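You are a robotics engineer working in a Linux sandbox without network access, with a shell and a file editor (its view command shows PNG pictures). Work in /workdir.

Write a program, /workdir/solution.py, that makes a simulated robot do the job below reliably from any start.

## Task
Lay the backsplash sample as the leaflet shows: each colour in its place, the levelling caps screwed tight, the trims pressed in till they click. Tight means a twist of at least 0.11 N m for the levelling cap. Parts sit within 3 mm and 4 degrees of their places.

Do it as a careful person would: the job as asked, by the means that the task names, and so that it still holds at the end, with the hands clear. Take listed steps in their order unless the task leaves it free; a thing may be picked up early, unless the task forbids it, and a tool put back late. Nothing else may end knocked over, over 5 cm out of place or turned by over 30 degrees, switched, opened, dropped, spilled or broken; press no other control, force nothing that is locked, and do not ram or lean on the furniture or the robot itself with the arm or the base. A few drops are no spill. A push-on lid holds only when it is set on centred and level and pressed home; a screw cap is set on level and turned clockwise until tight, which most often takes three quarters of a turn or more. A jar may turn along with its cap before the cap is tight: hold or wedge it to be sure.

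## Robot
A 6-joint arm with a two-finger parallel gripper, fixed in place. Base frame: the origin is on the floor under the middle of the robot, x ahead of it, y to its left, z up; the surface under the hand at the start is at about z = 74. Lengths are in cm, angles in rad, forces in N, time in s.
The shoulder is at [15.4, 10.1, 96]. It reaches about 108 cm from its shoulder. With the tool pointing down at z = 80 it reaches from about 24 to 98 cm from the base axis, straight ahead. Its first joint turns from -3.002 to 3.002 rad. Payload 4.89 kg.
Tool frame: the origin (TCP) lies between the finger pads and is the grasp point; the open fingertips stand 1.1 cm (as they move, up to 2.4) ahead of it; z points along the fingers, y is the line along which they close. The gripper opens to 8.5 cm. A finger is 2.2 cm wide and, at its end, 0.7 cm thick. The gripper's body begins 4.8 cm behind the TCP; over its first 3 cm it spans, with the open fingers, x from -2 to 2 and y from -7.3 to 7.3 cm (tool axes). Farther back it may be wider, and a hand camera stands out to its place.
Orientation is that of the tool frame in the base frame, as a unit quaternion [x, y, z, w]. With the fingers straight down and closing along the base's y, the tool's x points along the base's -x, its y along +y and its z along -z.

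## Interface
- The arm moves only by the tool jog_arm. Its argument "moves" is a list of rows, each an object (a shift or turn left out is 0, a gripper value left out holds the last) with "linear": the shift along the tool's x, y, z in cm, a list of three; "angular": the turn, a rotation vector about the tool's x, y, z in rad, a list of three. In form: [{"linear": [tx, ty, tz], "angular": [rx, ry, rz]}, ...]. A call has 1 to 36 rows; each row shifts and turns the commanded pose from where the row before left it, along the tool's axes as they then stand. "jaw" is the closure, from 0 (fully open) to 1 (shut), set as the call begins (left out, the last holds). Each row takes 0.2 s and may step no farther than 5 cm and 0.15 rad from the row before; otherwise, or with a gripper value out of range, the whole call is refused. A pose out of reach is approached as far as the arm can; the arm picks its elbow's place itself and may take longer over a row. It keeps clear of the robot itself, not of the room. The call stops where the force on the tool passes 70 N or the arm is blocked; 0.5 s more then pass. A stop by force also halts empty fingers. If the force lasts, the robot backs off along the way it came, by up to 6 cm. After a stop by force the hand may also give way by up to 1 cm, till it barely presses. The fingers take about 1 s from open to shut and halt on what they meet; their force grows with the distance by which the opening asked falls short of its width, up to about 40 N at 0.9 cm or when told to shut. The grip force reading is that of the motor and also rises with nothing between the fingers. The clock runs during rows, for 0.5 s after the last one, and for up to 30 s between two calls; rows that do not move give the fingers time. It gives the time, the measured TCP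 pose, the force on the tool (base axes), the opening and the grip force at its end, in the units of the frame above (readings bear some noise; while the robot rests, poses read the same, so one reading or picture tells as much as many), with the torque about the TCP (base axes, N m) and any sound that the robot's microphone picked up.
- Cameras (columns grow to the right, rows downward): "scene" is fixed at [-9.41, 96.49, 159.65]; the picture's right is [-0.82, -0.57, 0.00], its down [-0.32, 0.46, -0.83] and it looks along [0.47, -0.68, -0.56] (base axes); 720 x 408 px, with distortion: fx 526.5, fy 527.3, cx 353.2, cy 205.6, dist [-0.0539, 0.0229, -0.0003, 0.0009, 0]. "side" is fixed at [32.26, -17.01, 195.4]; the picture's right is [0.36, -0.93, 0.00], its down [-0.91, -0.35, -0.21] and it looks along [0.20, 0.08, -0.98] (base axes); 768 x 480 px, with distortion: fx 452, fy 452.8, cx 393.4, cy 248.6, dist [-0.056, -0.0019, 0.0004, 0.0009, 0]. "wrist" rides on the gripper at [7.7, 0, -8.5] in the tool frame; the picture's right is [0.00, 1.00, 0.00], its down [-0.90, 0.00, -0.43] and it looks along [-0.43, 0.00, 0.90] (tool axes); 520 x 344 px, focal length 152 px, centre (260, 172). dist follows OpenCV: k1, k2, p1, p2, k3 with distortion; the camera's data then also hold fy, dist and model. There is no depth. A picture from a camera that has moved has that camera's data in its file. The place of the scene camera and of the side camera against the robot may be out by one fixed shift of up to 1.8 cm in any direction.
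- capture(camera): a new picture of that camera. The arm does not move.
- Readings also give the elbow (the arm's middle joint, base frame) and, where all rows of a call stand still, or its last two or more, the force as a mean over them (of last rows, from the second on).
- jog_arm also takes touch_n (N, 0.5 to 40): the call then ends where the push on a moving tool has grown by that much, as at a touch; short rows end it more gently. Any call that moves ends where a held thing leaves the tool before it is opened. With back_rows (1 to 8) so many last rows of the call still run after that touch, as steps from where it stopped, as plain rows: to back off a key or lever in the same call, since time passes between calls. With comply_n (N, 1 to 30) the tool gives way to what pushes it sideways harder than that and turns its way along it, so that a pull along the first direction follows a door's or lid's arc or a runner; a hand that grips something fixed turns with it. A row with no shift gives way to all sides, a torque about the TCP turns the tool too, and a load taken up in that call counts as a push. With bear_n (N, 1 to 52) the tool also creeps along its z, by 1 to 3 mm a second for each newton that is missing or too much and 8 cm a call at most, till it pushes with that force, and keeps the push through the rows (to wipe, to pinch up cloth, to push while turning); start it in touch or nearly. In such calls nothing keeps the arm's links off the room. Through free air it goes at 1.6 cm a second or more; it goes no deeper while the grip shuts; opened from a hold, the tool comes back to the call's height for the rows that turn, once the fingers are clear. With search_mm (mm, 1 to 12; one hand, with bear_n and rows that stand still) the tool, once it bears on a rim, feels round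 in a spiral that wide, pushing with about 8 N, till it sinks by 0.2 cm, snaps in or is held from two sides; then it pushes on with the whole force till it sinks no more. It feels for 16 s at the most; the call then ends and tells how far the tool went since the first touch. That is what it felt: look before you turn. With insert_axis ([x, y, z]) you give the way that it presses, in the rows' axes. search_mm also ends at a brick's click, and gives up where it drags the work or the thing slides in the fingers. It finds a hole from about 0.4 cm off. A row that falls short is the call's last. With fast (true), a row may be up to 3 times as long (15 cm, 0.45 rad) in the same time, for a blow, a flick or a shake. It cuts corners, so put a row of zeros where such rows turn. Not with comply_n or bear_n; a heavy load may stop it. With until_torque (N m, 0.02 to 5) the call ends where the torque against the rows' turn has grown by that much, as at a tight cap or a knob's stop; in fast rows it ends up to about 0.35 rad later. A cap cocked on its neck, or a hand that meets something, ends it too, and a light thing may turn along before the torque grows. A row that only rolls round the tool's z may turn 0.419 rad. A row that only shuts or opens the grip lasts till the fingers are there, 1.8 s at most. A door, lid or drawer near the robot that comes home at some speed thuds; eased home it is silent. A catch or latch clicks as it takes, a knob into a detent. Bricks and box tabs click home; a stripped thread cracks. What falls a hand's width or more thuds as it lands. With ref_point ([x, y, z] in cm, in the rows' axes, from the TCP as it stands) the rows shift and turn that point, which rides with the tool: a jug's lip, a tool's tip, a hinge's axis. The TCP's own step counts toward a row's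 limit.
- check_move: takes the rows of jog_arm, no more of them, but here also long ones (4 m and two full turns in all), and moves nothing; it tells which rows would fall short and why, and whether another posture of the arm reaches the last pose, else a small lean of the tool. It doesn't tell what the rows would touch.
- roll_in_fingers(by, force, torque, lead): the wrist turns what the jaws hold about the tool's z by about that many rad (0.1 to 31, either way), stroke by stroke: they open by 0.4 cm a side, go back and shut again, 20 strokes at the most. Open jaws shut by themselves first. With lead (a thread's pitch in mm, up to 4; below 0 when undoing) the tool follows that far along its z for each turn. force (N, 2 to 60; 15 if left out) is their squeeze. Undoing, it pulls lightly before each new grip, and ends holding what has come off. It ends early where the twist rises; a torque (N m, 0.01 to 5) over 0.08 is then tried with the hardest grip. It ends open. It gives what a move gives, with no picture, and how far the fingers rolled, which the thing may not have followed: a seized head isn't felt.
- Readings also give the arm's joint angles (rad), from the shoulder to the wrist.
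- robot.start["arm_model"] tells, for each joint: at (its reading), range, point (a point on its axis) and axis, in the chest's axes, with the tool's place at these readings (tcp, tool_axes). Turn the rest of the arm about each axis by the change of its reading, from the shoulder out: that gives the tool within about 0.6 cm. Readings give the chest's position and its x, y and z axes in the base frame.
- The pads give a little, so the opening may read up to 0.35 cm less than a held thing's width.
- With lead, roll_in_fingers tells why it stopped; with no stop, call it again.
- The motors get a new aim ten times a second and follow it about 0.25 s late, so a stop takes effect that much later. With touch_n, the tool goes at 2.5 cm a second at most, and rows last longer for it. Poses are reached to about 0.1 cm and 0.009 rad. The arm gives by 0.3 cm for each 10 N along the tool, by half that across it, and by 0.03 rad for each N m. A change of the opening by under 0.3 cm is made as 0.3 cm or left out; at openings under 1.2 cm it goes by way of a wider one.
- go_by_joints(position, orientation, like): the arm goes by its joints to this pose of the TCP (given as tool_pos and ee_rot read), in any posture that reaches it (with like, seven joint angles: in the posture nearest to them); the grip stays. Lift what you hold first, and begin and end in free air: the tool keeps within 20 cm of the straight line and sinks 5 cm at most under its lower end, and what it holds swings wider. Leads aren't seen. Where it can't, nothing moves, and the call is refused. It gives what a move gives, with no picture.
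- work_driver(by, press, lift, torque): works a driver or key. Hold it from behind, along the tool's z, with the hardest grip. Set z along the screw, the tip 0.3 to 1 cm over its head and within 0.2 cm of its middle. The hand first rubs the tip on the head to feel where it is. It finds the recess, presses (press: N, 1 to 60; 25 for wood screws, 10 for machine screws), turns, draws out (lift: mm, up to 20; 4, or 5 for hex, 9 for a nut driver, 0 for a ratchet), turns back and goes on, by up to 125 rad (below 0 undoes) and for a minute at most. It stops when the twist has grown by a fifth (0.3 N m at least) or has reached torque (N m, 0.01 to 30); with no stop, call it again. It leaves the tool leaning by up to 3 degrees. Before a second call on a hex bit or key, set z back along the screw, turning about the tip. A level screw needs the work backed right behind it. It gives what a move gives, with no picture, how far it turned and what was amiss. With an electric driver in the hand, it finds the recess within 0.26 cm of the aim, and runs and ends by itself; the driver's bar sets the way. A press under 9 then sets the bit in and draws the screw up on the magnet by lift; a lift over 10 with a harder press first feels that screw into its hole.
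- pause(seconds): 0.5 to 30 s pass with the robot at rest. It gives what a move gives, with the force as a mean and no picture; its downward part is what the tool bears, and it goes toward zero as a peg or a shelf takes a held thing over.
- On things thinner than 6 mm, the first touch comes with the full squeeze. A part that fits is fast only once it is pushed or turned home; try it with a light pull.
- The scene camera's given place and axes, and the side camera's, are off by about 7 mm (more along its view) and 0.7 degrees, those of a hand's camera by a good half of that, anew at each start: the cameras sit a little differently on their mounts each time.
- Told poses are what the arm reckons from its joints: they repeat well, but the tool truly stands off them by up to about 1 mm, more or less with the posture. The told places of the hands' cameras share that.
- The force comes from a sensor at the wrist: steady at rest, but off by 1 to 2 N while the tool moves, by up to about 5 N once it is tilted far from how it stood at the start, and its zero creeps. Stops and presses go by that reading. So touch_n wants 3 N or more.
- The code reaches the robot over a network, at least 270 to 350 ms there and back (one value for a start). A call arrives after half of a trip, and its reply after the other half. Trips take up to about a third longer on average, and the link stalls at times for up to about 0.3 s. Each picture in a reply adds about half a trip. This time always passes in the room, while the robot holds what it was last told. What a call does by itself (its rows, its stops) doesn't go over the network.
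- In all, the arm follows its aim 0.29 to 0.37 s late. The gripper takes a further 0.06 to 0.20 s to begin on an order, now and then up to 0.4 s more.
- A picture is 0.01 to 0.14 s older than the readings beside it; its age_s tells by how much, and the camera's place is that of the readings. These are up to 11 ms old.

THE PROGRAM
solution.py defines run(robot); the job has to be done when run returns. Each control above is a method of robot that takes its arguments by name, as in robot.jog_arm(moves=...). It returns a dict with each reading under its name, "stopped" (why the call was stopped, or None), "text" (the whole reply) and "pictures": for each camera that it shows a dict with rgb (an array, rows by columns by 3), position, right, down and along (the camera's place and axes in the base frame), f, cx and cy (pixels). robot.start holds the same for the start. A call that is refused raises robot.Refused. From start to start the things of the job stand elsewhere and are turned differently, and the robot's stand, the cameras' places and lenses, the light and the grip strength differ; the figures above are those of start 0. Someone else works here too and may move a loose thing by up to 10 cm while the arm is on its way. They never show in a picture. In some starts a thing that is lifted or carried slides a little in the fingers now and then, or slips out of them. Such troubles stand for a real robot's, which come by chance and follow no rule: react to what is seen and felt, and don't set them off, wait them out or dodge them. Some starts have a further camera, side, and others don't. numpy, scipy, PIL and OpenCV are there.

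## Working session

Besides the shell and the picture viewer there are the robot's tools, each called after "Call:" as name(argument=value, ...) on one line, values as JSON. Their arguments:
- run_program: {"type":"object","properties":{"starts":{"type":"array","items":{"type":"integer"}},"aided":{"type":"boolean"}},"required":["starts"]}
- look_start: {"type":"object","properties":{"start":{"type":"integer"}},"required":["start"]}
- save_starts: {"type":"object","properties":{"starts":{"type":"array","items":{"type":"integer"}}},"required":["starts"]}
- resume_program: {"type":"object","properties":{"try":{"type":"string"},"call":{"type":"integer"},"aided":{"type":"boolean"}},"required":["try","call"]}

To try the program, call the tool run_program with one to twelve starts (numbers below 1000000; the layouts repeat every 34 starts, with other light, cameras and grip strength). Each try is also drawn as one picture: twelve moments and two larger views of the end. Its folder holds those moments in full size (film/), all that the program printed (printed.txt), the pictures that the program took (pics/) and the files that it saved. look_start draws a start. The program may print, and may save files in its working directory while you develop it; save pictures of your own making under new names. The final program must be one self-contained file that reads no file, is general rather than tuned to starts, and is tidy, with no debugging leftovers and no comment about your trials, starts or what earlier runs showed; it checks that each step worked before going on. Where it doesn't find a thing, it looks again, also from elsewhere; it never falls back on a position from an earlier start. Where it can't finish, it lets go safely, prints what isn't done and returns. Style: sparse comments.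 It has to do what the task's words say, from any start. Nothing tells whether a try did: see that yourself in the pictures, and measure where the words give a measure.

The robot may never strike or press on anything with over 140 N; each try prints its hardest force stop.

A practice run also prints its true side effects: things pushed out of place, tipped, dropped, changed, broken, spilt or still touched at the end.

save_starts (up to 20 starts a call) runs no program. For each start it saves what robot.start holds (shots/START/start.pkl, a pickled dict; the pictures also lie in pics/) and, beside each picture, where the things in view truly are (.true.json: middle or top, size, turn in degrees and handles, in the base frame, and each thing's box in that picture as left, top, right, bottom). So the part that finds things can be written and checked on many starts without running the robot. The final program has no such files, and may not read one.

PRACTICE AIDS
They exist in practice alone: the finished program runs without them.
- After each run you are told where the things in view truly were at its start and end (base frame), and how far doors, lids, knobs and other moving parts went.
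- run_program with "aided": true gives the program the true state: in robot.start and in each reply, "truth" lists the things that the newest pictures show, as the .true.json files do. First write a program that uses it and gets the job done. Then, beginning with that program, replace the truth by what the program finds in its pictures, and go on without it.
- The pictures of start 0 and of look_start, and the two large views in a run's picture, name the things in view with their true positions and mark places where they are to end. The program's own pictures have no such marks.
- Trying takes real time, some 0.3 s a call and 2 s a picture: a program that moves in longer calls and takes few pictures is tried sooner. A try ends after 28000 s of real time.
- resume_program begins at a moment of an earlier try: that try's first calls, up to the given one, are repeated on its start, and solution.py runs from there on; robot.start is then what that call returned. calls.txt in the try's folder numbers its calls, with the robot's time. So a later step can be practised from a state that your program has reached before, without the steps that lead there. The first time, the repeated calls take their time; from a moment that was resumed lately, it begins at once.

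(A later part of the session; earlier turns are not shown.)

Call:
run_program(starts=[136,137,139,141,142,144,145,157,164,166,168,169], aided=true)

```text
start 136: the program ran to its end; ended at 1539 s after 524 calls; force stops 0; side effects: none; picture: runs/036_start136/film.png
truly, at the start (base frame, cm): backsplash tile middle [79.9, 39.6, 74.5], turned -26.0 degrees; backsplash tile middle [71.0, 14.8, 74.5], turned 0.0 degrees; backsplash tile middle [44.2, 11.3, 74.5], turned 34.0 degrees; backsplash tile middle [45.1, -37.4, 74.5], turned 99.0 degrees; backsplash tile middle [58.1, 14.7, 74.5], turned 3.0 degrees; backsplash tile middle [49.6, 40.0, 74.5], turned -125.0 degrees; backsplash tile middle [85.0, 23.2, 74.5], turned 16.0 degrees; backsplash tile middle [56.4, -37.8, 74.5], turned -38.0 degrees; backsplash tile middle [52.8, -58.2, 74.5], turned -107.0 degrees; levelling cap middle [67.0, -35.3, 75.3], turned -19.0 degrees; levelling cap middle [82.5, -52.8, 75.3], turned -53.0 degrees; levelling cap middle [80.8, -24.0, 75.3], turned 128.0 degrees; levelling cap middle [61.2, -49.4, 75.3], turned 134.0 degrees; long trim middle [75.7, -10.2, 75.2], turned -90.0 degrees; short trim middle [74.3, -39.6, 75.2], turned 5.0 degrees; short trim middle [81.9, -40.0, 75.2], turned 16.0 degrees
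truly, at the end (base frame, cm): backsplash tile middle [57.1, -9.8, 76.5], turned -90.0 degrees; backsplash tile middle [62.5, 0.6, 76.5], turned -90.0 degrees; backsplash tile middle [67.8, -20.2, 76.5], turned -90.0 degrees; backsplash tile middle [67.8, -9.8, 76.5], turned 90.0 degrees; backsplash tile middle [62.5, -9.8, 76.5], turned -90.0 degrees; backsplash tile middle [67.8, 0.5, 76.5], turned 90.0 degrees; backsplash tile middle [57.0, 0.6, 76.5], turned -90.0 degrees; backsplash tile middle [62.5, -20.2, 76.5], turned -90.0 degrees; backsplash tile middle [57.0, -20.2, 76.5], turned -90.0 degrees; levelling cap middle [65.1, -4.6, 78.3], turned -98.0 degrees; levelling cap middle [59.8, -15.0, 78.3], turned -109.0 degrees; levelling cap middle [65.2, -15.0, 78.3], turned 49.0 degrees; levelling cap middle [59.7, -4.6, 78.3], turned 81.0 degrees; long trim middle [71.3, -9.8, 76.8], turned -90.0 degrees; short trim middle [62.4, 6.5, 76.8], turned 90.0 degrees; short trim middle [62.5, -26.2, 76.8], turned 90.0 degrees

start 137: the program ran to its end; ended at 1864 s after 657 calls; force stops 0; side effects: none; picture: runs/036_start137/film.png
truly, at the start (base frame, cm): backsplash tile middle [54.5, 50.3, 74.5], turned 168.0 degrees; backsplash tile middle [66.0, 34.2, 74.5], turned 171.0 degrees; backsplash tile middle [88.5, 51.0, 74.5], turned -13.0 degrees; backsplash tile middle [41.9, -35.4, 74.5], turned -127.0 degrees; backsplash tile middle [72.9, 45.9, 74.5], turned 59.0 degrees; backsplash tile middle [47.1, 33.0, 74.5], turned 87.0 degrees; backsplash tile middle [59.0, 61.9, 74.5], turned 149.0 degrees; backsplash tile middle [42.0, -10.0, 74.5], turned 5.0 degrees; backsplash tile middle [73.7, -44.1, 74.5], turned 162.0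 degrees; levelling cap middle [76.0, -16.4, 75.3], turned -15.0 degrees; levelling cap middle [52.3, -28.1, 75.3], turned 127.0 degrees; levelling cap middle [82.4, -7.8, 75.3], turned 141.0 degrees; levelling cap middle [53.7, -20.7, 75.3], turned 22.0 degrees; long trim middle [77.5, 11.1, 75.2], turned -90.0 degrees; short trim middle [69.0, -30.8, 74.7], turned 89.0 degrees; short trim middle [89.8, -26.4, 74.7], turned 35.0 degrees
truly, at the end (base frame, cm): backsplash tile middle [57.2, 10.1, 76.5], turned 90.0 degrees; backsplash tile middle [62.5, 20.4, 76.5], turned -90.0 degrees; backsplash tile middle [57.1, 20.4, 76.5], turned 90.0 degrees; backsplash tile middle [57.2, -0.3, 76.5], turned -90.0 degrees; backsplash tile middle [62.6, 10.0, 76.5], turned 90.0 degrees; backsplash tile middle [67.8, 20.4, 76.5], turned 90.0 degrees; backsplash tile middle [68.0, -0.3, 76.5], turned 90.0 degrees; backsplash tile middle [62.6, -0.3, 76.5], turned -90.0 degrees; backsplash tile middle [67.9, 10.1, 76.5], turned 90.0 degrees; levelling cap middle [59.8, 15.3, 78.3], turned 88.0 degrees; levelling cap middle [65.3, 4.9, 78.3], turned -2.0 degrees; levelling cap middle [59.9, 4.9, 78.3], turned 40.0 degrees; levelling cap middle [65.2, 15.3, 78.3], turned 122.0 degrees; long trim middle [71.4, 10.1, 76.8], turned -90.0 degrees; short trim middle [62.5, 26.4, 76.8], turned -90.0 degrees; short trim middle [62.6, -6.3, 76.8], turned -90.0 degrees

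start 139: the program ran to its end; ended at 1537 s after 533 calls; force stops 0; side effects: none; picture: runs/036_start139/film.png
truly, at the start (base frame, cm): backsplash tile middle [17.0, 66.2, 74.5], turned 44.0 degrees; backsplash tile middle [31.4, 79.8, 74.5], turned -120.0 degrees; backsplash tile middle [20.6, 80.7, 74.5], turned 45.0 degrees; backsplash tile middle [84.5, 15.1, 74.5], turned 67.0 degrees; backsplash tile middle [16.9, 35.4, 74.5], turned -132.0 degrees; backsplash tile middle [5.1, 60.8, 74.5], turned -45.0 degrees; backsplash tile middle [7.3, 87.7, 74.5], turned 29.0 degrees; backsplash tile middle [63.4, 21.1, 74.5], turned 125.0 degrees; backsplash tile middle [57.4, 6.1, 74.5], turned 166.0 degrees; levelling cap middle [71.5, 45.9, 75.3], turned -68.0 degrees; levelling cap middle [87.2, 36.1, 75.3], turned -24.0 degrees; levelling cap middle [73.9, 6.8, 75.3], turned -26.0 degrees; levelling cap middle [90.5, 26.3, 75.3], turned -164.0 degrees; long trim middle [50.6, 60.3, 75.2], turned -41.0 degrees; short trim middle [70.5, 26.0, 75.2], turned 45.0 degrees; short trim middle [73.7, 30.6, 75.2], turned 57.0 degrees
truly, at the end (base frame, cm): backsplash tile middle [40.6, 55.4, 76.5], turned 135.0 degrees; backsplash tile middle [47.9, 48.1, 76.5], turned 135.0 degrees; backsplash tile middle [55.3, 40.7, 76.5], turned -45.0 degrees; backsplash tile middle [47.7, 33.1, 76.5], turned -45.0 degrees; backsplash tile middle [44.2, 44.3, 76.5], turned 135.0 degrees; backsplash tile middle [40.4, 40.5, 76.5], turned 135.0 degrees; backsplash tile middle [33.0, 47.8, 76.5], turned 135.0 degrees; backsplash tile middle [51.5, 37.0, 76.5], turned 135.0 degrees; backsplash tile middle [36.8, 51.6, 76.5], turned 135.0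 degrees; levelling cap middle [49.7, 42.5, 78.3], turned -164.0 degrees; levelling cap middle [38.6, 46.0, 78.3], turned -102.0 degrees; levelling cap middle [42.4, 49.8, 78.3], turned -79.0 degrees; levelling cap middle [45.9, 38.7, 78.3], turned 115.0 degrees; long trim middle [50.4, 50.5, 76.8], turned -45.0 degrees; short trim middle [32.6, 55.8, 76.8], turned 135.0 degrees; short trim middle [55.7, 32.7, 76.8], turned 135.0 degrees

start 141: the program ran to its end; ended at 1882 s after 683 calls; force stops 0; side effects: none; picture: runs/036_start141/film.png
truly, at the start (base frame, cm): backsplash tile middle [45.7, 61.2, 74.5], turned 157.0 degrees; backsplash tile middle [80.2, 58.9, 74.5], turned 89.0 degrees; backsplash tile middle [71.1, 73.7, 74.5], turned 4.0 degrees; backsplash tile middle [53.7, -2.9, 74.5], turned -4.0 degrees; backsplash tile middle [45.8, 45.7, 74.5], turned -7.0 degrees; backsplash tile middle [46.1, 76.1, 74.5], turned 80.0 degrees; backsplash tile middle [66.4, 61.1, 74.5], turned 132.0 degrees; backsplash tile middle [52.6, 6.5, 74.5], turned 5.0 degrees; backsplash tile middle [64.6, -18.6, 74.5], turned -103.0 degrees; levelling cap middle [54.4, -19.2, 75.3], turned 2.0 degrees; levelling cap middle [61.8, 4.0, 75.3], turned -122.0 degrees; levelling cap middle [79.3, -24.3, 75.3], turned -132.0 degrees; levelling cap middle [57.2, -12.7, 75.3], turned -19.0 degrees; long trim middle [79.9, 26.3, 75.2], turned -99.0 degrees; short trim middle [72.6, -2.5, 75.2], turned 4.0 degrees; short trim middle [79.5, -3.4, 74.7], turned 13.0 degrees
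truly, at the end (base frame, cm): backsplash tile middle [67.9, 40.4, 76.5], turned -90.0 degrees; backsplash tile middle [57.1, 19.7, 76.5], turned 90.0 degrees; backsplash tile middle [57.2, 40.4, 76.5], turned 90.0 degrees; backsplash tile middle [62.5, 40.4, 76.5], turned 90.0 degrees; backsplash tile middle [62.5, 30.1, 76.5], turned 90.0 degrees; backsplash tile middle [57.1, 30.0, 76.5], turned 90.0 degrees; backsplash tile middle [67.9, 19.7, 76.5], turned 90.0 degrees; backsplash tile middle [62.5, 19.7, 76.5], turned 90.0 degrees; backsplash tile middle [67.9, 30.1, 76.5], turned 90.0 degrees; levelling cap middle [59.8, 35.2, 78.3], turned 111.0 degrees; levelling cap middle [65.2, 24.8, 78.3], turned -39.0 degrees; levelling cap middle [59.8, 24.8, 78.3], turned -28.0 degrees; levelling cap middle [65.2, 35.2, 78.3], turned -128.0 degrees; long trim middle [71.3, 30.1, 76.8], turned 90.0 degrees; short trim middle [62.5, 46.4, 76.8], turned 90.0 degrees; short trim middle [62.5, 13.7, 76.8], turned -90.0 degrees

start 142: the program ran to its end; ended at 1944 s after 723 calls; force stops 0; side effects: none; picture: runs/036_start142/film.png
truly, at the start (base frame, cm): backsplash tile middle [61.6, 52.8, 74.5], turned 2.0 degrees; backsplash tile middle [73.8, 48.8, 74.5], turned 77.0 degrees; backsplash tile middle [65.9, 76.8, 74.5], turned -15.0 degrees; backsplash tile middle [54.3, -12.3, 74.5], turned 104.0 degrees; backsplash tile middle [51.4, 44.2, 74.5], turned 11.0 degrees; backsplash tile middle [36.6, 62.1, 74.5], turned -26.0 degrees; backsplash tile middle [86.9, 53.9, 74.5], turned -83.0 degrees; backsplash tile middle [67.2, -5.0, 74.5], turned -25.0 degrees; backsplash tile middle [63.9, -34.9, 74.5], turned 52.0 degrees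; levelling cap middle [62.8, -13.6, 75.3], turned 89.0 degrees; levelling cap middle [70.6, -23.9, 75.3], turned -22.0 degrees; levelling cap middle [60.6, -24.7, 75.3], turned -103.0 degrees; levelling cap middle [52.0, -25.2, 75.3], turned -146.0 degrees; long trim middle [79.0, 13.5, 75.2], turned 100.0 degrees; short trim middle [93.1, -12.2, 74.7], turned -7.0 degrees; short trim middle [81.9, -13.5, 74.7], turned 147.0 degrees
truly, at the end (base frame, cm): backsplash tile middle [67.9, 30.4, 76.5], turned 90.0 degrees; backsplash tile middle [57.1, 9.7, 76.5], turned 90.0 degrees; backsplash tile middle [67.9, 9.7, 76.5], turned -90.0 degrees; backsplash tile middle [62.5, 30.4, 76.5], turned -90.0 degrees; backsplash tile middle [62.5, 20.0, 76.5], turned 90.0 degrees; backsplash tile middle [57.2, 20.1, 76.5], turned 90.0 degrees; backsplash tile middle [57.1, 30.4, 76.5], turned -90.0 degrees; backsplash tile middle [62.5, 9.7, 76.5], turned -90.0 degrees; backsplash tile middle [67.9, 20.0, 76.5], turned 90.0 degrees; levelling cap middle [65.2, 25.2, 78.3], turned -161.0 degrees; levelling cap middle [59.8, 14.9, 78.3], turned -97.0 degrees; levelling cap middle [59.8, 25.3, 78.3], turned 3.0 degrees; levelling cap middle [65.2, 14.8, 78.3], turned 139.0 degrees; long trim middle [71.4, 20.0, 76.8], turned 90.0 degrees; short trim middle [62.5, 3.7, 76.8], turned 90.0 degrees; short trim middle [62.5, 36.4, 76.8], turned -90.0 degrees

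start 144: the program ran to its end; ended at 1478 s after 511 calls; force stops 0; side effects: none; picture: runs/036_start144/film.png
truly, at the start (base frame, cm): backsplash tile middle [18.8, 68.9, 74.5], turned -123.0 degrees; backsplash tile middle [10.9, 78.3, 74.5], turned -101.0 degrees; backsplash tile middle [3.4, 93.3, 74.5], turned -126.0 degrees; backsplash tile middle [63.6, 29.1, 74.5], turned -141.0 degrees; backsplash tile middle [11.2, 47.1, 74.5], turned -178.0 degrees; backsplash tile middle [-9.7, 70.8, 74.5], turned 148.0 degrees; backsplash tile middle [26.6, 84.3, 74.5], turned 5.0 degrees; backsplash tile middle [53.4, 30.8, 74.5], turned 35.0 degrees; backsplash tile middle [70.7, 10.4, 74.5], turned -129.0 degrees; levelling cap middle [75.8, 21.3, 75.3], turned -178.0 degrees; levelling cap middle [26.5, 31.0, 75.3], turned 60.0 degrees; levelling cap middle [30.9, 23.4, 75.3], turned 117.0 degrees; levelling cap middle [76.1, 50.0, 75.3], turned 12.0 degrees; long trim middle [49.9, 60.2, 75.2], turned -51.0 degrees; short trim middle [68.4, 36.7, 75.2], turned 45.0 degrees; short trim middle [70.2, 42.5, 75.2], turned 32.0 degrees
truly, at the end (base frame, cm): backsplash tile middle [33.6, 62.4, 76.5], turned -45.0 degrees; backsplash tile middle [40.8, 55.1, 76.5], turned -45.0 degrees; backsplash tile middle [25.9, 54.8, 76.5], turned -45.0 degrees; backsplash tile middle [29.7, 58.6, 76.5], turned -45.0 degrees; backsplash tile middle [37.1, 51.3, 76.5], turned 135.0 degrees; backsplash tile middle [33.3, 47.5, 76.5], turned 135.0 degrees; backsplash tile middle [48.2, 47.7, 76.5], turned -45.0 degrees; backsplash tile middle [44.4, 43.9, 76.5], turned -45.0 degrees; backsplash tile middle [40.6, 40.2, 76.5], turned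 135.0 degrees; levelling cap middle [31.5, 53.0, 78.3], turned -73.0 degrees; levelling cap middle [35.3, 56.9, 78.3], turned 123.0 degrees; levelling cap middle [42.7, 49.5, 78.3], turned 15.0 degrees; levelling cap middle [38.8, 45.7, 78.3], turned -86.0 degrees; long trim middle [43.3, 57.5, 76.8], turned -45.0 degrees; short trim middle [25.5, 62.8, 76.8], turned 135.0 degrees; short trim middle [48.6, 39.7, 76.8], turned -45.0 degrees

start 145: the program ran to its end; ended at 1690 s after 581 calls; force stops 0; side effects: none; picture: runs/036_start145/film.png
truly, at the start (base frame, cm): backsplash tile middle [67.5, 55.0, 74.5], turned 70.0 degrees; backsplash tile middle [46.4, 26.6, 74.5], turned 174.0 degrees; backsplash tile middle [85.6, 36.2, 74.5], turned 95.0 degrees; backsplash tile middle [53.0, -27.0, 74.5], turned -17.0 degrees; backsplash tile middle [45.4, 38.9, 74.5], turned -45.0 degrees; backsplash tile middle [40.7, 51.0, 74.5], turned 3.0 degrees; backsplash tile middle [78.6, 49.2, 74.5], turned 135.0 degrees; backsplash tile middle [59.7, -16.3, 74.5], turned -46.0 degrees; backsplash tile middle [55.0, -44.2, 74.5], turned 123.0 degrees; levelling cap middle [66.0, -33.8, 75.3], turned 4.0 degrees; levelling cap middle [75.6, -35.4, 75.3], turned 92.0 degrees; levelling cap middle [66.8, -45.2, 75.3], turned 173.0 degrees; levelling cap middle [36.0, -2.0, 75.3], turned -123.0 degrees; long trim middle [76.5, 16.2, 75.2], turned -88.0 degrees; short trim middle [72.1, -21.6, 75.2], turned 4.0 degrees; short trim middle [80.9, -11.9, 74.7], turned -1.0 degrees
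truly, at the end (base frame, cm): backsplash tile middle [57.1, 10.0, 76.5], turned 90.0 degrees; backsplash tile middle [62.4, 20.4, 76.5], turned -90.0 degrees; backsplash tile middle [57.1, 20.4, 76.5], turned 90.0 degrees; backsplash tile middle [67.8, 10.0, 76.5], turned -90.0 degrees; backsplash tile middle [62.4, 10.1, 76.5], turned -90.0 degrees; backsplash tile middle [67.9, 20.4, 76.5], turned 90.0 degrees; backsplash tile middle [67.8, -0.3, 76.5], turned 89.0 degrees; backsplash tile middle [62.5, -0.3, 76.5], turned -90.0 degrees; backsplash tile middle [57.1, -0.3, 76.5], turned 90.0 degrees; levelling cap middle [65.2, 4.8, 78.3], turned -75.0 degrees; levelling cap middle [59.8, 15.2, 78.3], turned -161.0 degrees; levelling cap middle [59.8, 4.8, 78.3], turned 124.0 degrees; levelling cap middle [65.2, 15.2, 78.3], turned -40.0 degrees; long trim middle [71.3, 10.0, 76.8], turned -90.0 degrees; short trim middle [62.5, 26.4, 76.8], turned 90.0 degrees; short trim middle [62.5, -6.3, 76.8], turned 90.0 degrees

start 157: the program ran to its end; ended at 1444 s after 493 calls; force stops 0; side effects: none; picture: runs/036_start157/film.png
truly, at the start (base frame, cm): backsplash tile middle [51.5, 47.6, 74.5], turned -62.0 degrees; backsplash tile middle [80.9, 34.7, 74.5], turned 1.0 degrees; backsplash tile middle [66.9, 35.2, 74.5], turned 28.0 degrees; backsplash tile middle [55.0, -22.9, 74.5], turned 4.0 degrees; backsplash tile middle [46.2, 33.2, 74.5], turned 175.0 degrees; backsplash tile middle [63.5, 54.1, 74.5], turned -118.0 degrees; backsplash tile middle [83.8, 45.5, 74.5], turned 165.0 degrees; backsplash tile middle [45.6, -13.7, 74.5], turned 161.0 degrees; backsplash tile middle [67.8, -32.4, 74.5], turned -92.0 degrees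; levelling cap middle [92.0, -20.0, 75.3], turned 118.0 degrees; levelling cap middle [78.3, 10.1, 75.3], turned -27.0 degrees; levelling cap middle [58.1, -42.4, 75.3], turned 60.0 degrees; levelling cap middle [70.9, -48.2, 75.3], turned -38.0 degrees; long trim middle [83.8, 1.3, 75.2], turned 90.0 degrees; short trim middle [73.5, -21.2, 75.2], turned -7.0 degrees; short trim middle [80.7, -19.5, 75.2], turned 0.0 degrees
truly, at the end (base frame, cm): backsplash tile middle [67.9, 20.4, 76.5], turned -90.0 degrees; backsplash tile middle [57.2, -0.3, 76.5], turned -90.0 degrees; backsplash tile middle [62.5, 10.0, 76.5], turned 90.0 degrees; backsplash tile middle [62.5, 20.4, 76.5], turned 90.0 degrees; backsplash tile middle [67.9, -0.3, 76.5], turned 90.0 degrees; backsplash tile middle [57.2, 10.0, 76.5], turned -90.0 degrees; backsplash tile middle [57.1, 20.4, 76.5], turned -90.0 degrees; backsplash tile middle [62.5, -0.3, 76.5], turned 90.0 degrees; backsplash tile middle [67.9, 10.1, 76.5], turned -90.0 degrees; levelling cap middle [59.8, 15.2, 78.3], turned -141.0 degrees; levelling cap middle [65.2, 15.2, 78.3], turned 51.0 degrees; levelling cap middle [65.3, 4.8, 78.3], turned 7.0 degrees; levelling cap middle [59.9, 4.8, 78.3], turned -89.0 degrees; long trim middle [71.4, 10.1, 76.8], turned 90.0 degrees; short trim middle [62.5, 26.4, 76.8], turned 90.0 degrees; short trim middle [62.6, -6.3, 76.8], turned 90.0 degrees

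start 164: the program ran to its end; ended at 2038 s after 723 calls; force stops 0; side effects: none; picture: runs/036_start164/film.png
truly, at the start (base frame, cm): backsplash tile middle [51.1, 55.0, 74.5], turned -137.0 degrees; backsplash tile middle [77.3, 47.6, 74.5], turned 17.0 degrees; backsplash tile middle [78.2, 73.6, 74.5], turned -147.0 degrees; backsplash tile middle [92.9, -10.7, 74.5], turned -58.0 degrees; backsplash tile middle [63.6, 46.6, 74.5], turned 11.0 degrees; backsplash tile middle [54.3, 71.2, 74.5], turned -37.0 degrees; backsplash tile middle [68.2, 61.3, 74.5], turned 45.0 degrees; backsplash tile middle [52.1, -5.7, 74.5], turned 139.0 degrees; backsplash tile middle [82.5, -24.9, 74.5], turned 176.0 degrees; levelling cap middle [42.0, 19.6, 75.3], turned 39.0 degrees; levelling cap middle [61.4, -14.0, 75.3], turned -16.0 degrees; levelling cap middle [68.7, -35.0, 75.3], turned 95.0 degrees; levelling cap middle [48.7, -20.5, 75.3], turned 143.0 degrees; long trim middle [77.9, 20.3, 75.2], turned -97.0 degrees; short trim middle [78.1, -12.8, 75.2], turned -30.0 degrees; short trim middle [59.6, -34.8, 74.7], turned 19.0 degrees
truly, at the end (base frame, cm): backsplash tile middle [67.9, 30.5, 76.5], turned -90.0 degrees; backsplash tile middle [62.5, 30.5, 76.5], turned 90.0 degrees; backsplash tile middle [57.1, 30.5, 76.5], turned -90.0 degrees; backsplash tile middle [57.2, 9.7, 76.5], turned -90.0 degrees; backsplash tile middle [62.6, 20.1, 76.5], turned 90.0 degrees; backsplash tile middle [57.1, 20.1, 76.5], turned -90.0 degrees; backsplash tile middle [67.9, 9.8, 76.5], turned 90.0 degrees; backsplash tile middle [62.5, 9.8, 76.5], turned 90.0 degrees; backsplash tile middle [67.9, 20.1, 76.5], turned -90.0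 degrees; levelling cap middle [65.2, 25.3, 78.3], turned 95.0 degrees; levelling cap middle [59.8, 25.3, 78.3], turned 85.0 degrees; levelling cap middle [59.8, 14.9, 78.3], turned -156.0 degrees; levelling cap middle [65.2, 14.9, 78.3], turned 63.0 degrees; long trim middle [71.4, 20.1, 76.8], turned -90.0 degrees; short trim middle [62.5, 3.8, 76.8], turned -90.0 degrees; short trim middle [62.5, 36.4, 76.8], turned -90.0 degrees

start 166: the program ran to its end; ended at 1710 s after 607 calls; force stops 0; side effects: none; picture: runs/036_start166/film.png
truly, at the start (base frame, cm): backsplash tile middle [74.7, 56.4, 74.5], turned 8.0 degrees; backsplash tile middle [68.6, 34.8, 74.5], turned 21.0 degrees; backsplash tile middle [52.2, 60.2, 74.5], turned -173.0 degrees; backsplash tile middle [57.6, -23.5, 74.5], turned -1.0 degrees; backsplash tile middle [44.6, 20.4, 74.5], turned 172.0 degrees; backsplash tile middle [54.7, 48.7, 74.5], turned 20.0 degrees; backsplash tile middle [89.1, 42.9, 74.5], turned 9.0 degrees; backsplash tile middle [58.1, -15.5, 74.5], turned -3.0 degrees; backsplash tile middle [42.7, -27.1, 74.5], turned 141.0 degrees; levelling cap middle [90.6, -13.2, 75.3], turned -92.0 degrees; levelling cap middle [44.0, -36.3, 75.3], turned 173.0 degrees; levelling cap middle [40.3, -2.2, 75.3], turned -80.0 degrees; levelling cap middle [60.4, -41.2, 75.3], turned -164.0 degrees; long trim middle [80.8, 2.9, 75.2], turned -82.0 degrees; short trim middle [76.6, -23.7, 75.2], turned -15.0 degrees; short trim middle [67.8, -24.8, 74.7], turned 164.0 degrees
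truly, at the end (base frame, cm): backsplash tile middle [57.2, 10.0, 76.5], turned -90.0 degrees; backsplash tile middle [67.9, 10.1, 76.5], turned -90.0 degrees; backsplash tile middle [68.0, -0.4, 76.5], turned 90.0 degrees; backsplash tile middle [62.6, 20.4, 76.5], turned 90.0 degrees; backsplash tile middle [62.6, 10.1, 76.5], turned 90.0 degrees; backsplash tile middle [67.9, 20.4, 76.5], turned 90.0 degrees; backsplash tile middle [57.2, 20.4, 76.5], turned 90.0 degrees; backsplash tile middle [62.5, -0.3, 76.5], turned -90.0 degrees; backsplash tile middle [57.2, -0.3, 76.5], turned 90.0 degrees; levelling cap middle [59.9, 4.8, 78.3], turned 130.0 degrees; levelling cap middle [65.3, 4.8, 78.3], turned 66.0 degrees; levelling cap middle [65.3, 15.2, 78.3], turned 1.0 degrees; levelling cap middle [59.9, 15.2, 78.3], turned 85.0 degrees; long trim middle [71.4, 10.0, 76.8], turned -90.0 degrees; short trim middle [62.6, -6.3, 76.8], turned 90.0 degrees; short trim middle [62.5, 26.4, 76.8], turned 90.0 degrees

start 168: the program ran to its end; ended at 1933 s after 676 calls; force stops 0; side effects: none; picture: runs/036_start168/film.png
truly, at the start (base frame, cm): backsplash tile middle [52.4, 45.0, 74.5], turned -9.0 degrees; backsplash tile middle [63.6, 34.3, 74.5], turned 11.0 degrees; backsplash tile middle [73.9, 53.3, 74.5], turned 176.0 degrees; backsplash tile middle [52.7, -24.9, 74.5], turned -10.0 degrees; backsplash tile middle [36.6, 31.0, 74.5], turned -159.0 degrees; backsplash tile middle [54.8, 62.5, 74.5], turned 48.0 degrees; backsplash tile middle [70.5, 43.8, 74.5], turned -8.0 degrees; backsplash tile middle [70.4, -32.4, 74.5], turned 40.0 degrees; backsplash tile middle [56.0, -36.3, 74.5], turned -16.0 degrees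; levelling cap middle [64.1, -20.4, 75.3], turned -108.0 degrees; levelling cap middle [89.5, -11.7, 75.3], turned -112.0 degrees; levelling cap middle [74.7, -45.0, 75.3], turned 69.0 degrees; levelling cap middle [91.9, -21.2, 75.3], turned -119.0 degrees; long trim middle [76.8, 4.0, 75.2], turned -90.0 degrees; short trim middle [45.7, -43.4, 74.7], turned 91.0 degrees; short trim middle [79.1, -21.6, 74.7], turned 86.0 degrees
truly, at the end (base frame, cm): backsplash tile middle [62.6, -0.4, 76.5], turned -90.0 degrees; backsplash tile middle [68.0, 10.0, 76.5], turned -90.0 degrees; backsplash tile middle [57.1, 20.4, 76.5], turned -90.0 degrees; backsplash tile middle [62.6, 20.3, 76.5], turned 90.0 degrees; backsplash tile middle [68.1, -0.5, 76.5], turned 90.0 degrees; backsplash tile middle [68.0, 20.3, 76.5], turned 90.0 degrees; backsplash tile middle [62.6, 10.0, 76.5], turned -90.0 degrees; backsplash tile middle [57.2, 10.0, 76.5], turned 90.0 degrees; backsplash tile middle [57.2, -0.5, 76.5], turned -90.0 degrees; levelling cap middle [65.3, 15.2, 78.3], turned 115.0 degrees; levelling cap middle [59.9, 4.8, 78.3], turned 24.0 degrees; levelling cap middle [65.3, 4.8, 78.3], turned -67.0 degrees; levelling cap middle [59.9, 15.2, 78.3], turned 103.0 degrees; long trim middle [71.4, 10.0, 76.8], turned -90.0 degrees; short trim middle [62.6, -6.3, 76.8], turned -90.0 degrees; short trim middle [62.6, 26.3, 76.8], turned -90.0 degrees

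start 169: the program ran to its end; ended at 1728 s after 589 calls; force stops 0; side effects: none; picture: runs/036_start169/film.png
truly, at the start (base frame, cm): backsplash tile middle [45.4, 41.5, 74.5], turned 26.0 degrees; backsplash tile middle [80.9, 32.0, 74.5], turned -119.0 degrees; backsplash tile middle [72.4, 59.4, 74.5], turned 76.0 degrees; backsplash tile middle [71.1, -14.1, 74.5], turned -4.0 degrees; backsplash tile middle [64.0, 34.8, 74.5], turned 4.0 degrees; backsplash tile middle [51.9, 52.6, 74.5], turned -161.0 degrees; backsplash tile middle [73.3, 48.6, 74.5], turned -13.0 degrees; backsplash tile middle [54.8, -19.2, 74.5], turned -9.0 degrees; backsplash tile middle [46.3, -32.2, 74.5], turned 99.0 degrees; levelling cap middle [74.5, -24.2, 75.3], turned 120.0 degrees; levelling cap middle [43.6, 8.9, 75.3], turned -110.0 degrees; levelling cap middle [81.0, -33.5, 75.3], turned -90.0 degrees; levelling cap middle [59.5, -41.5, 75.3], turned 169.0 degrees; long trim middle [82.5, 7.0, 75.2], turned -82.0 degrees; short trim middle [82.1, -20.8, 75.2], turned 0.0 degrees; short trim middle [90.1, -22.1, 74.7], turned -11.0 degrees
truly, at the end (base frame, cm): backsplash tile middle [57.1, 10.0, 76.5], turned -90.0 degrees; backsplash tile middle [57.1, -0.4, 76.5], turned 90.0 degrees; backsplash tile middle [57.1, 20.3, 76.5], turned 90.0 degrees; backsplash tile middle [62.4, 20.3, 76.5], turned 90.0 degrees; backsplash tile middle [62.5, 10.0, 76.5], turned -90.0 degrees; backsplash tile middle [67.9, 20.3, 76.5], turned -90.0 degrees; backsplash tile middle [67.8, -0.4, 76.5], turned -90.0 degrees; backsplash tile middle [62.5, -0.4, 76.5], turned -90.0 degrees; backsplash tile middle [67.8, 10.0, 76.5], turned 90.0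 degrees; levelling cap middle [65.2, 4.8, 78.3], turned 40.0 degrees; levelling cap middle [65.2, 15.2, 78.3], turned -57.0 degrees; levelling cap middle [59.8, 4.8, 78.3], turned -161.0 degrees; levelling cap middle [59.8, 15.2, 78.3], turned 117.0 degrees; long trim middle [71.3, 10.0, 76.8], turned -90.0 degrees; short trim middle [62.5, 26.3, 76.8], turned 90.0 degrees; short trim middle [62.5, -6.4, 76.8], turned 90.0 degrees
```

```bash
cd /workdir && python3 sum.py 036 && python3 k16.py 036
```

```text
## start136 seat-tile*2 f-cap f-long b0.05 s0.13 P2.13/T/30.5/2.02 b0.03 s0.18 P2.14/T/15.2/2.02 b0.03 seat-short*2 s0.18 P2.14/T/16.0/2.02 c524 END 1538.8 FIN n16 e0.12 y0.2  | 
## start137 f-amber b0.03 s0.15 P2.09/T/22.7/1.97 c419 track [-0.09, -0.03] 0.37 0.87 0.8 R-1 b0.03 s0.01 P1.97/F/52.3/1.99 R-1 R-1 b0.02 s0.03 P2.09/T/16.6/1.98 R-1 b0.05 s0.12 P1.97/F/55.2/1.98 R-1 R-1 b0.02 s0.17 P2.1/T/17.7/2.0 c657 END 1863.4 FIN n16 e0.14 y0.4  | 
## start139 
 c61 PROBLEM lay_rows the white tile left the fingers c62 LOST tile [36.2, -17.8, 3.6] c74 STRAY white tile p24 at [36.2, -17.9, -1.5] fill 0.96 err [-0.0, 0.0, -0.0] yaw 0 tilt 3/0 
 c137 PROBLEM lay_rows the white tile is not between the fingers c150 STRAY white tile p38 at [-27.3, 9.0, -1.4] fill 0.97 err [-0.1, 0.0, 0.1] yaw -1 tilt 3/0 b0.08 s0.14 P2.12/T/30.8/1.99 b0.03 s0.05 P2.1/T/16.5/2.0 b0.31 s0.12 P2.12/T/15.9/2.0 c533 END 1537.3 FIN n16 e0.10 y0.2  | 
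## start141 c177 pushed (0, 1) 1 0.78 0.6 True seat-tile*2 f-amber 
 c250 PROBLEM lay_rows the amber tile left the fingers c251 LOST tile [-13.3, -6.2, 6.1] c263 STRAY amber tile p48 at [-18.5, -6.0, 0.4] fill 0.97 err [0.0, 0.2, -0.1] yaw -0 tilt 24/22 f-amberS c284 STRAY amber tile p53 at [-15.0, -18.0, -1.6] fill 0.94 err [0.0, 0.1, -0.1] yaw -0 tilt 4/0 f-white 
 c457 PROBLEM fit_trim the long trim left the fingers c458 LOST long [3.7, 17.3, 5.0] c470 STRAY long trim p80 at [3.3, 15.6, -1.4] fill 0.97 err [0.3, 0.2, -0.2] yaw -0 tilt 10/90 R-1 b0.09 s-0.06 P2.13/T/29.8/2.0 b0.01 s0.33 s0.32 s0.33 P2.13/T/15.3/2.0 R-1 b0.02 s0.01 P2.02/F/55.9/2.02 R-1 R-1 b0.02 s0.61 s0.18 P2.13/T/17.5/2.0 c683 END 1881.7 FIN n16 e0.10 y0.0  | 
## start142 c71 top -1 0 0.94 
 c118 PROBLEM lay_rows the white tile left the fingers c119 LOST tile [-9.6, 7.7, 6.2] c131 STRAY white tile p32 at [-15.3, 8.2, 0.5] fill 0.99 err [-0.0, 0.0, -0.0] yaw 0 tilt 1/0 f-whiteS 
 c152 PROBLEM lay_rows the white tile left the fingers c153 LOST tile [0.0, 6.0, 5.9] c165 STRAY white tile p39 at [-0.0, 5.6, 0.5] fill 0.98 err [0.0, 0.0, 0.0] yaw 0 tilt 0/0 f-whiteS c182 STRAY white tile p44 at [-0.0, 5.8, 0.6] fill 0.97 err [-0.0, -0.0, 0.1] yaw 1 tilt 9/0 f-whiteS c199 STRAY white tile p49 at [-0.0, 6.0, 0.5] fill 0.99 err [-0.0, -0.1, 0.0] yaw -0 tilt 3/0 f-whiteS 
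 c220 PROBLEM lay_rows the white tile left the fingers c221 LOST tile [-2.4, -13.2, 6.3] f-amber c295 top 1 1 0.94 c343 top 0 -1 0.94 f-amber c373 top -1 -1 0.94 b0.07 s0.21 P2.08/T/30.3/1.96 R-1 b0.01 s0.05 P1.97/F/50.4/1.96 R-1 R-1 b0.03 s0.06 P2.06/T/14.6/1.97 R-1 b0.04 s0.16 P2.11/T/17.6/1.97 c723 END 1944.2 FIN n16 e0.10 y0.0  | 
## start144 f-amber b0.02 s0.8 s0.2 P2.15/T/29.7/2.06 b0.03 s0.19 P2.16/T/15.5/2.05 b0.04 s0.72 s-0.02 seat-short*3 P2.18/T/16.5/2.05 c511 END 1478.2 FIN n16 e0.08 y0.1  | 
## start145 c85 hold tile teal [0.15, -0.02, -0.36] [-0.0, 0.02, 0.001] 0.92 
 c158 PROBLEM lay_rows the amber tile is not between the fingers c171 STRAY amber tile p38 at [-38.5, 20.4, -1.7] fill 0.99 err [-0.0, -0.1, -0.3] yaw 0 tilt 0/0 f-amber 
 c257 PROBLEM lay_rows the amber tile left the fingers c258 LOST tile [-20.5, 12.2, 6.1] c270 STRAY amber tile p53 at [-23.7, 16.9, -1.6] fill 0.96 err [0.0, 0.1, -0.1] yaw 1 tilt 4/0 seat-tile*2 
 c303 PROBLEM lay_rows the white tile left the fingers c304 LOST tile [35.4, -7.2, 6.1] c316 STRAY white tile p62 at [42.4, -8.2, -1.3] fill 0.97 err [-0.1, 0.1, 0.1] yaw 0 tilt 4/0 b0.04 s0.22 P2.11/T/31.0/1.97 b0.03 s0.15 P2.1/T/17.6/1.98 R-1 b0.03 s0.23 P2.11/T/17.9/2.0 c581 END 1689.6 FIN n16 e0.11 y0.9  | 
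## start157 b0.03 s0.04 P2.14/T/23.4/2.02 b0.0 s0.15 P2.13/T/16.2/2.04 c445 track [-0.05, -0.02] 0.33 0.91 0.8 b0.04 s0.73 s0.09 P2.14/T/16.4/2.03 c493 END 1443.5 FIN n16 e0.14 y0.3  | 
## start164 
 c41 PROBLEM lay_rows the amber tile left the fingers c42 LOST tile [-7.9, 0.3, 6.2] c54 STRAY amber tile p21 at [-13.1, 0.2, 0.4] fill 0.96 err [0.1, 0.1, -0.1] yaw -0 tilt 5/0 f-amberS 
 c153 PROBLEM lay_rows the white tile left the fingers c154 LOST tile [37.9, 17.8, 6.3] c166 STRAY white tile p39 at [45.0, 19.9, -1.3] fill 0.97 err [-0.1, 0.0, 0.2] yaw 0 tilt 4/0 
 c195 PROBLEM lay_rows the teal tile left the fingers c196 LOST tile [-14.6, 3.7, 6.1] c208 STRAY teal tile p48 at [-20.6, 0.3, 0.0] fill 0.98 err [0.1, 0.1, 0.0] yaw 0 tilt 17/16 f-tealS c229 STRAY teal tile p53 at [-30.1, -6.0, -1.6] fill 0.98 err [0.0, 0.1, -0.1] yaw -0 tilt 2/0 f-amber b0.02 s0.13 P2.13/T/31.4/2.02 R-1 c548 STRAY short trim p95 at [-9.5, -5.6, 1.5] fill 0.66 err [-0.1, 0.0, -0.2] yaw -47 tilt 5/90 f-shortS R-1 b0.04 s-0.06 P2.01/F/50.9/2.0 R-1 R-1 b0.03 s0.09 P2.12/T/17.1/2.02 b0.04 s0.72 s0.54 s-0.02 P2.13/T/17.7/2.01 c723 END 2037.6 FIN n16 e0.11 y0.1  | 
## start166 
 c83 PROBLEM lay_rows the teal tile left the fingers c84 LOST tile [15.8, -1.6, 6.1] c96 STRAY teal tile p27 at [18.3, -1.4, 0.5] fill 0.99 err [0.1, -0.0, -0.0] yaw 0 tilt 3/0 f-tealS c211 pushed (0, 1) 1 0.75 0.55 True seat-tile*2 f-amber c322 pushed (0, -1) 1 0.58 0.67 True 
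 c403 PROBLEM screw_cap the cap left the fingers c420 STRAY cap p70 at [47.9, -3.0, -0.7] fill 0.90 err [0.0, -0.0, -0.1] yaw 32 tilt 2/0 f-cap b0.05 s0.07 P2.15/T/30.6/2.06 R-1 b0.04 s0.07 P2.15/T/16.2/2.04 b0.03 s0.24 P2.14/T/17.6/2.03 c607 END 1709.9 FIN n16 e0.15 y0.3  | 
## start168 
 c228 PROBLEM lay_rows the amber tile is not between the fingers c241 STRAY amber tile p46 at [-33.8, 9.8, -1.6] fill 0.98 err [0.1, -0.1, -0.1] yaw 0 tilt 1/0 b0.04 s0.1 P2.13/T/29.9/1.99 R-1 b0.07 s0.75 s-0.0 P1.99/F/51.7/2.02 R-1 R-1 b0.02 s0.7 s0.18 P2.13/T/15.0/2.01 R-1 b0.0 s0.07 P2.01/F/54.5/2.0 R-1 R-1 b0.04 s0.23 P2.12/T/15.4/2.0 c676 END 1932.5 FIN n16 e0.12 y0.1  | 
## start169 b0.04 s-0.07 P2.14/T/31.2/2.04 b0.04 s-0.04 P2.08/F/52.7/2.07 R1 c476 STRAY short trim p71 at [11.1, -13.7, 0.4] fill 0.64 err [0.1, -0.4, -0.6] yaw -1 tilt 11/13 f-shortS b0.06 s0.27 P2.14/T/16.2/2.04 R-1 b0.01 s0.19 seat-short*2 P2.15/T/17.6/2.04 c589 END 1727.9 FIN n16 e0.11 y0.0  | 
036_start136 bias [0.1  0.03] centre [0.05 0.02] abs -0.02+-0.06 rel -0.02+-0.08 true max 0.06
036_start137 bias [ 0.02 -0.02] centre [ 0.06 -0.01] abs -0.02+-0.08 rel -0.02+-0.11 true max 0.04
036_start139 bias [0.06 0.01] centre [0.02 0.19] abs -0.01+-0.06 rel -0.01+-0.15 true max 0.00
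036_start141 bias [ 0.14 -0.12] centre [0.04 0.01] abs 0.00+-0.06 rel 0.00+-0.05 true max 0.01
036_start142 bias [-0.06 -0.07] centre [ 0.08 -0.02] abs -0.03+-0.06 rel -0.03+-0.09 true max 0.00
036_start144 bias [-0.   -0.03] centre [ 0.06 -0.08] abs 0.01+-0.05 rel 0.01+-0.09 true max 0.02
036_start145 bias [ 0.13 -0.05] centre [ 0.01 -0.05] abs 0.01+-0.06 rel 0.01+-0.09 true max 0.01
036_start157 bias [ 0.02 -0.05] centre [ 0.06 -0.02] abs -0.01+-0.06 rel -0.01+-0.06 true max 0.04
036_start164 bias [ 0.08 -0.06] centre [0.04 0.11] abs 0.00+-0.05 rel 0.00+-0.09 true max 0.01
036_start166 bias [ 0.05 -0.01] centre [0.01 0.04] abs 0.00+-0.08 rel 0.00+-0.07 true max 0.01
036_start168 bias [-0.09 -0.12] centre [ 0.03 -0.04] abs -0.04+-0.10 rel -0.04+-0.13 true max 0.11
036_start169 bias [ 0.   -0.14] centre [ 0.09 -0.02] abs 0.00+-0.07 rel 0.00+-0.12 true max 0.01
-0.008423397612400544 0.06798829097220116 -0.17315178751655552 -0.008423397612400543 0.09831191441037002 -0.21634011556265342 -0.029493269054266122 0.04995442069086655
```

```bash
cd /workdir; ls shots | tr '\n' ' '
```

```text
0 1 10 11 12 13 14 15 16 17 18 19 2 20 21 22 23 24 25 26 27 28 29 3 30 31 32 33 4 5 6 7 8 9 
```

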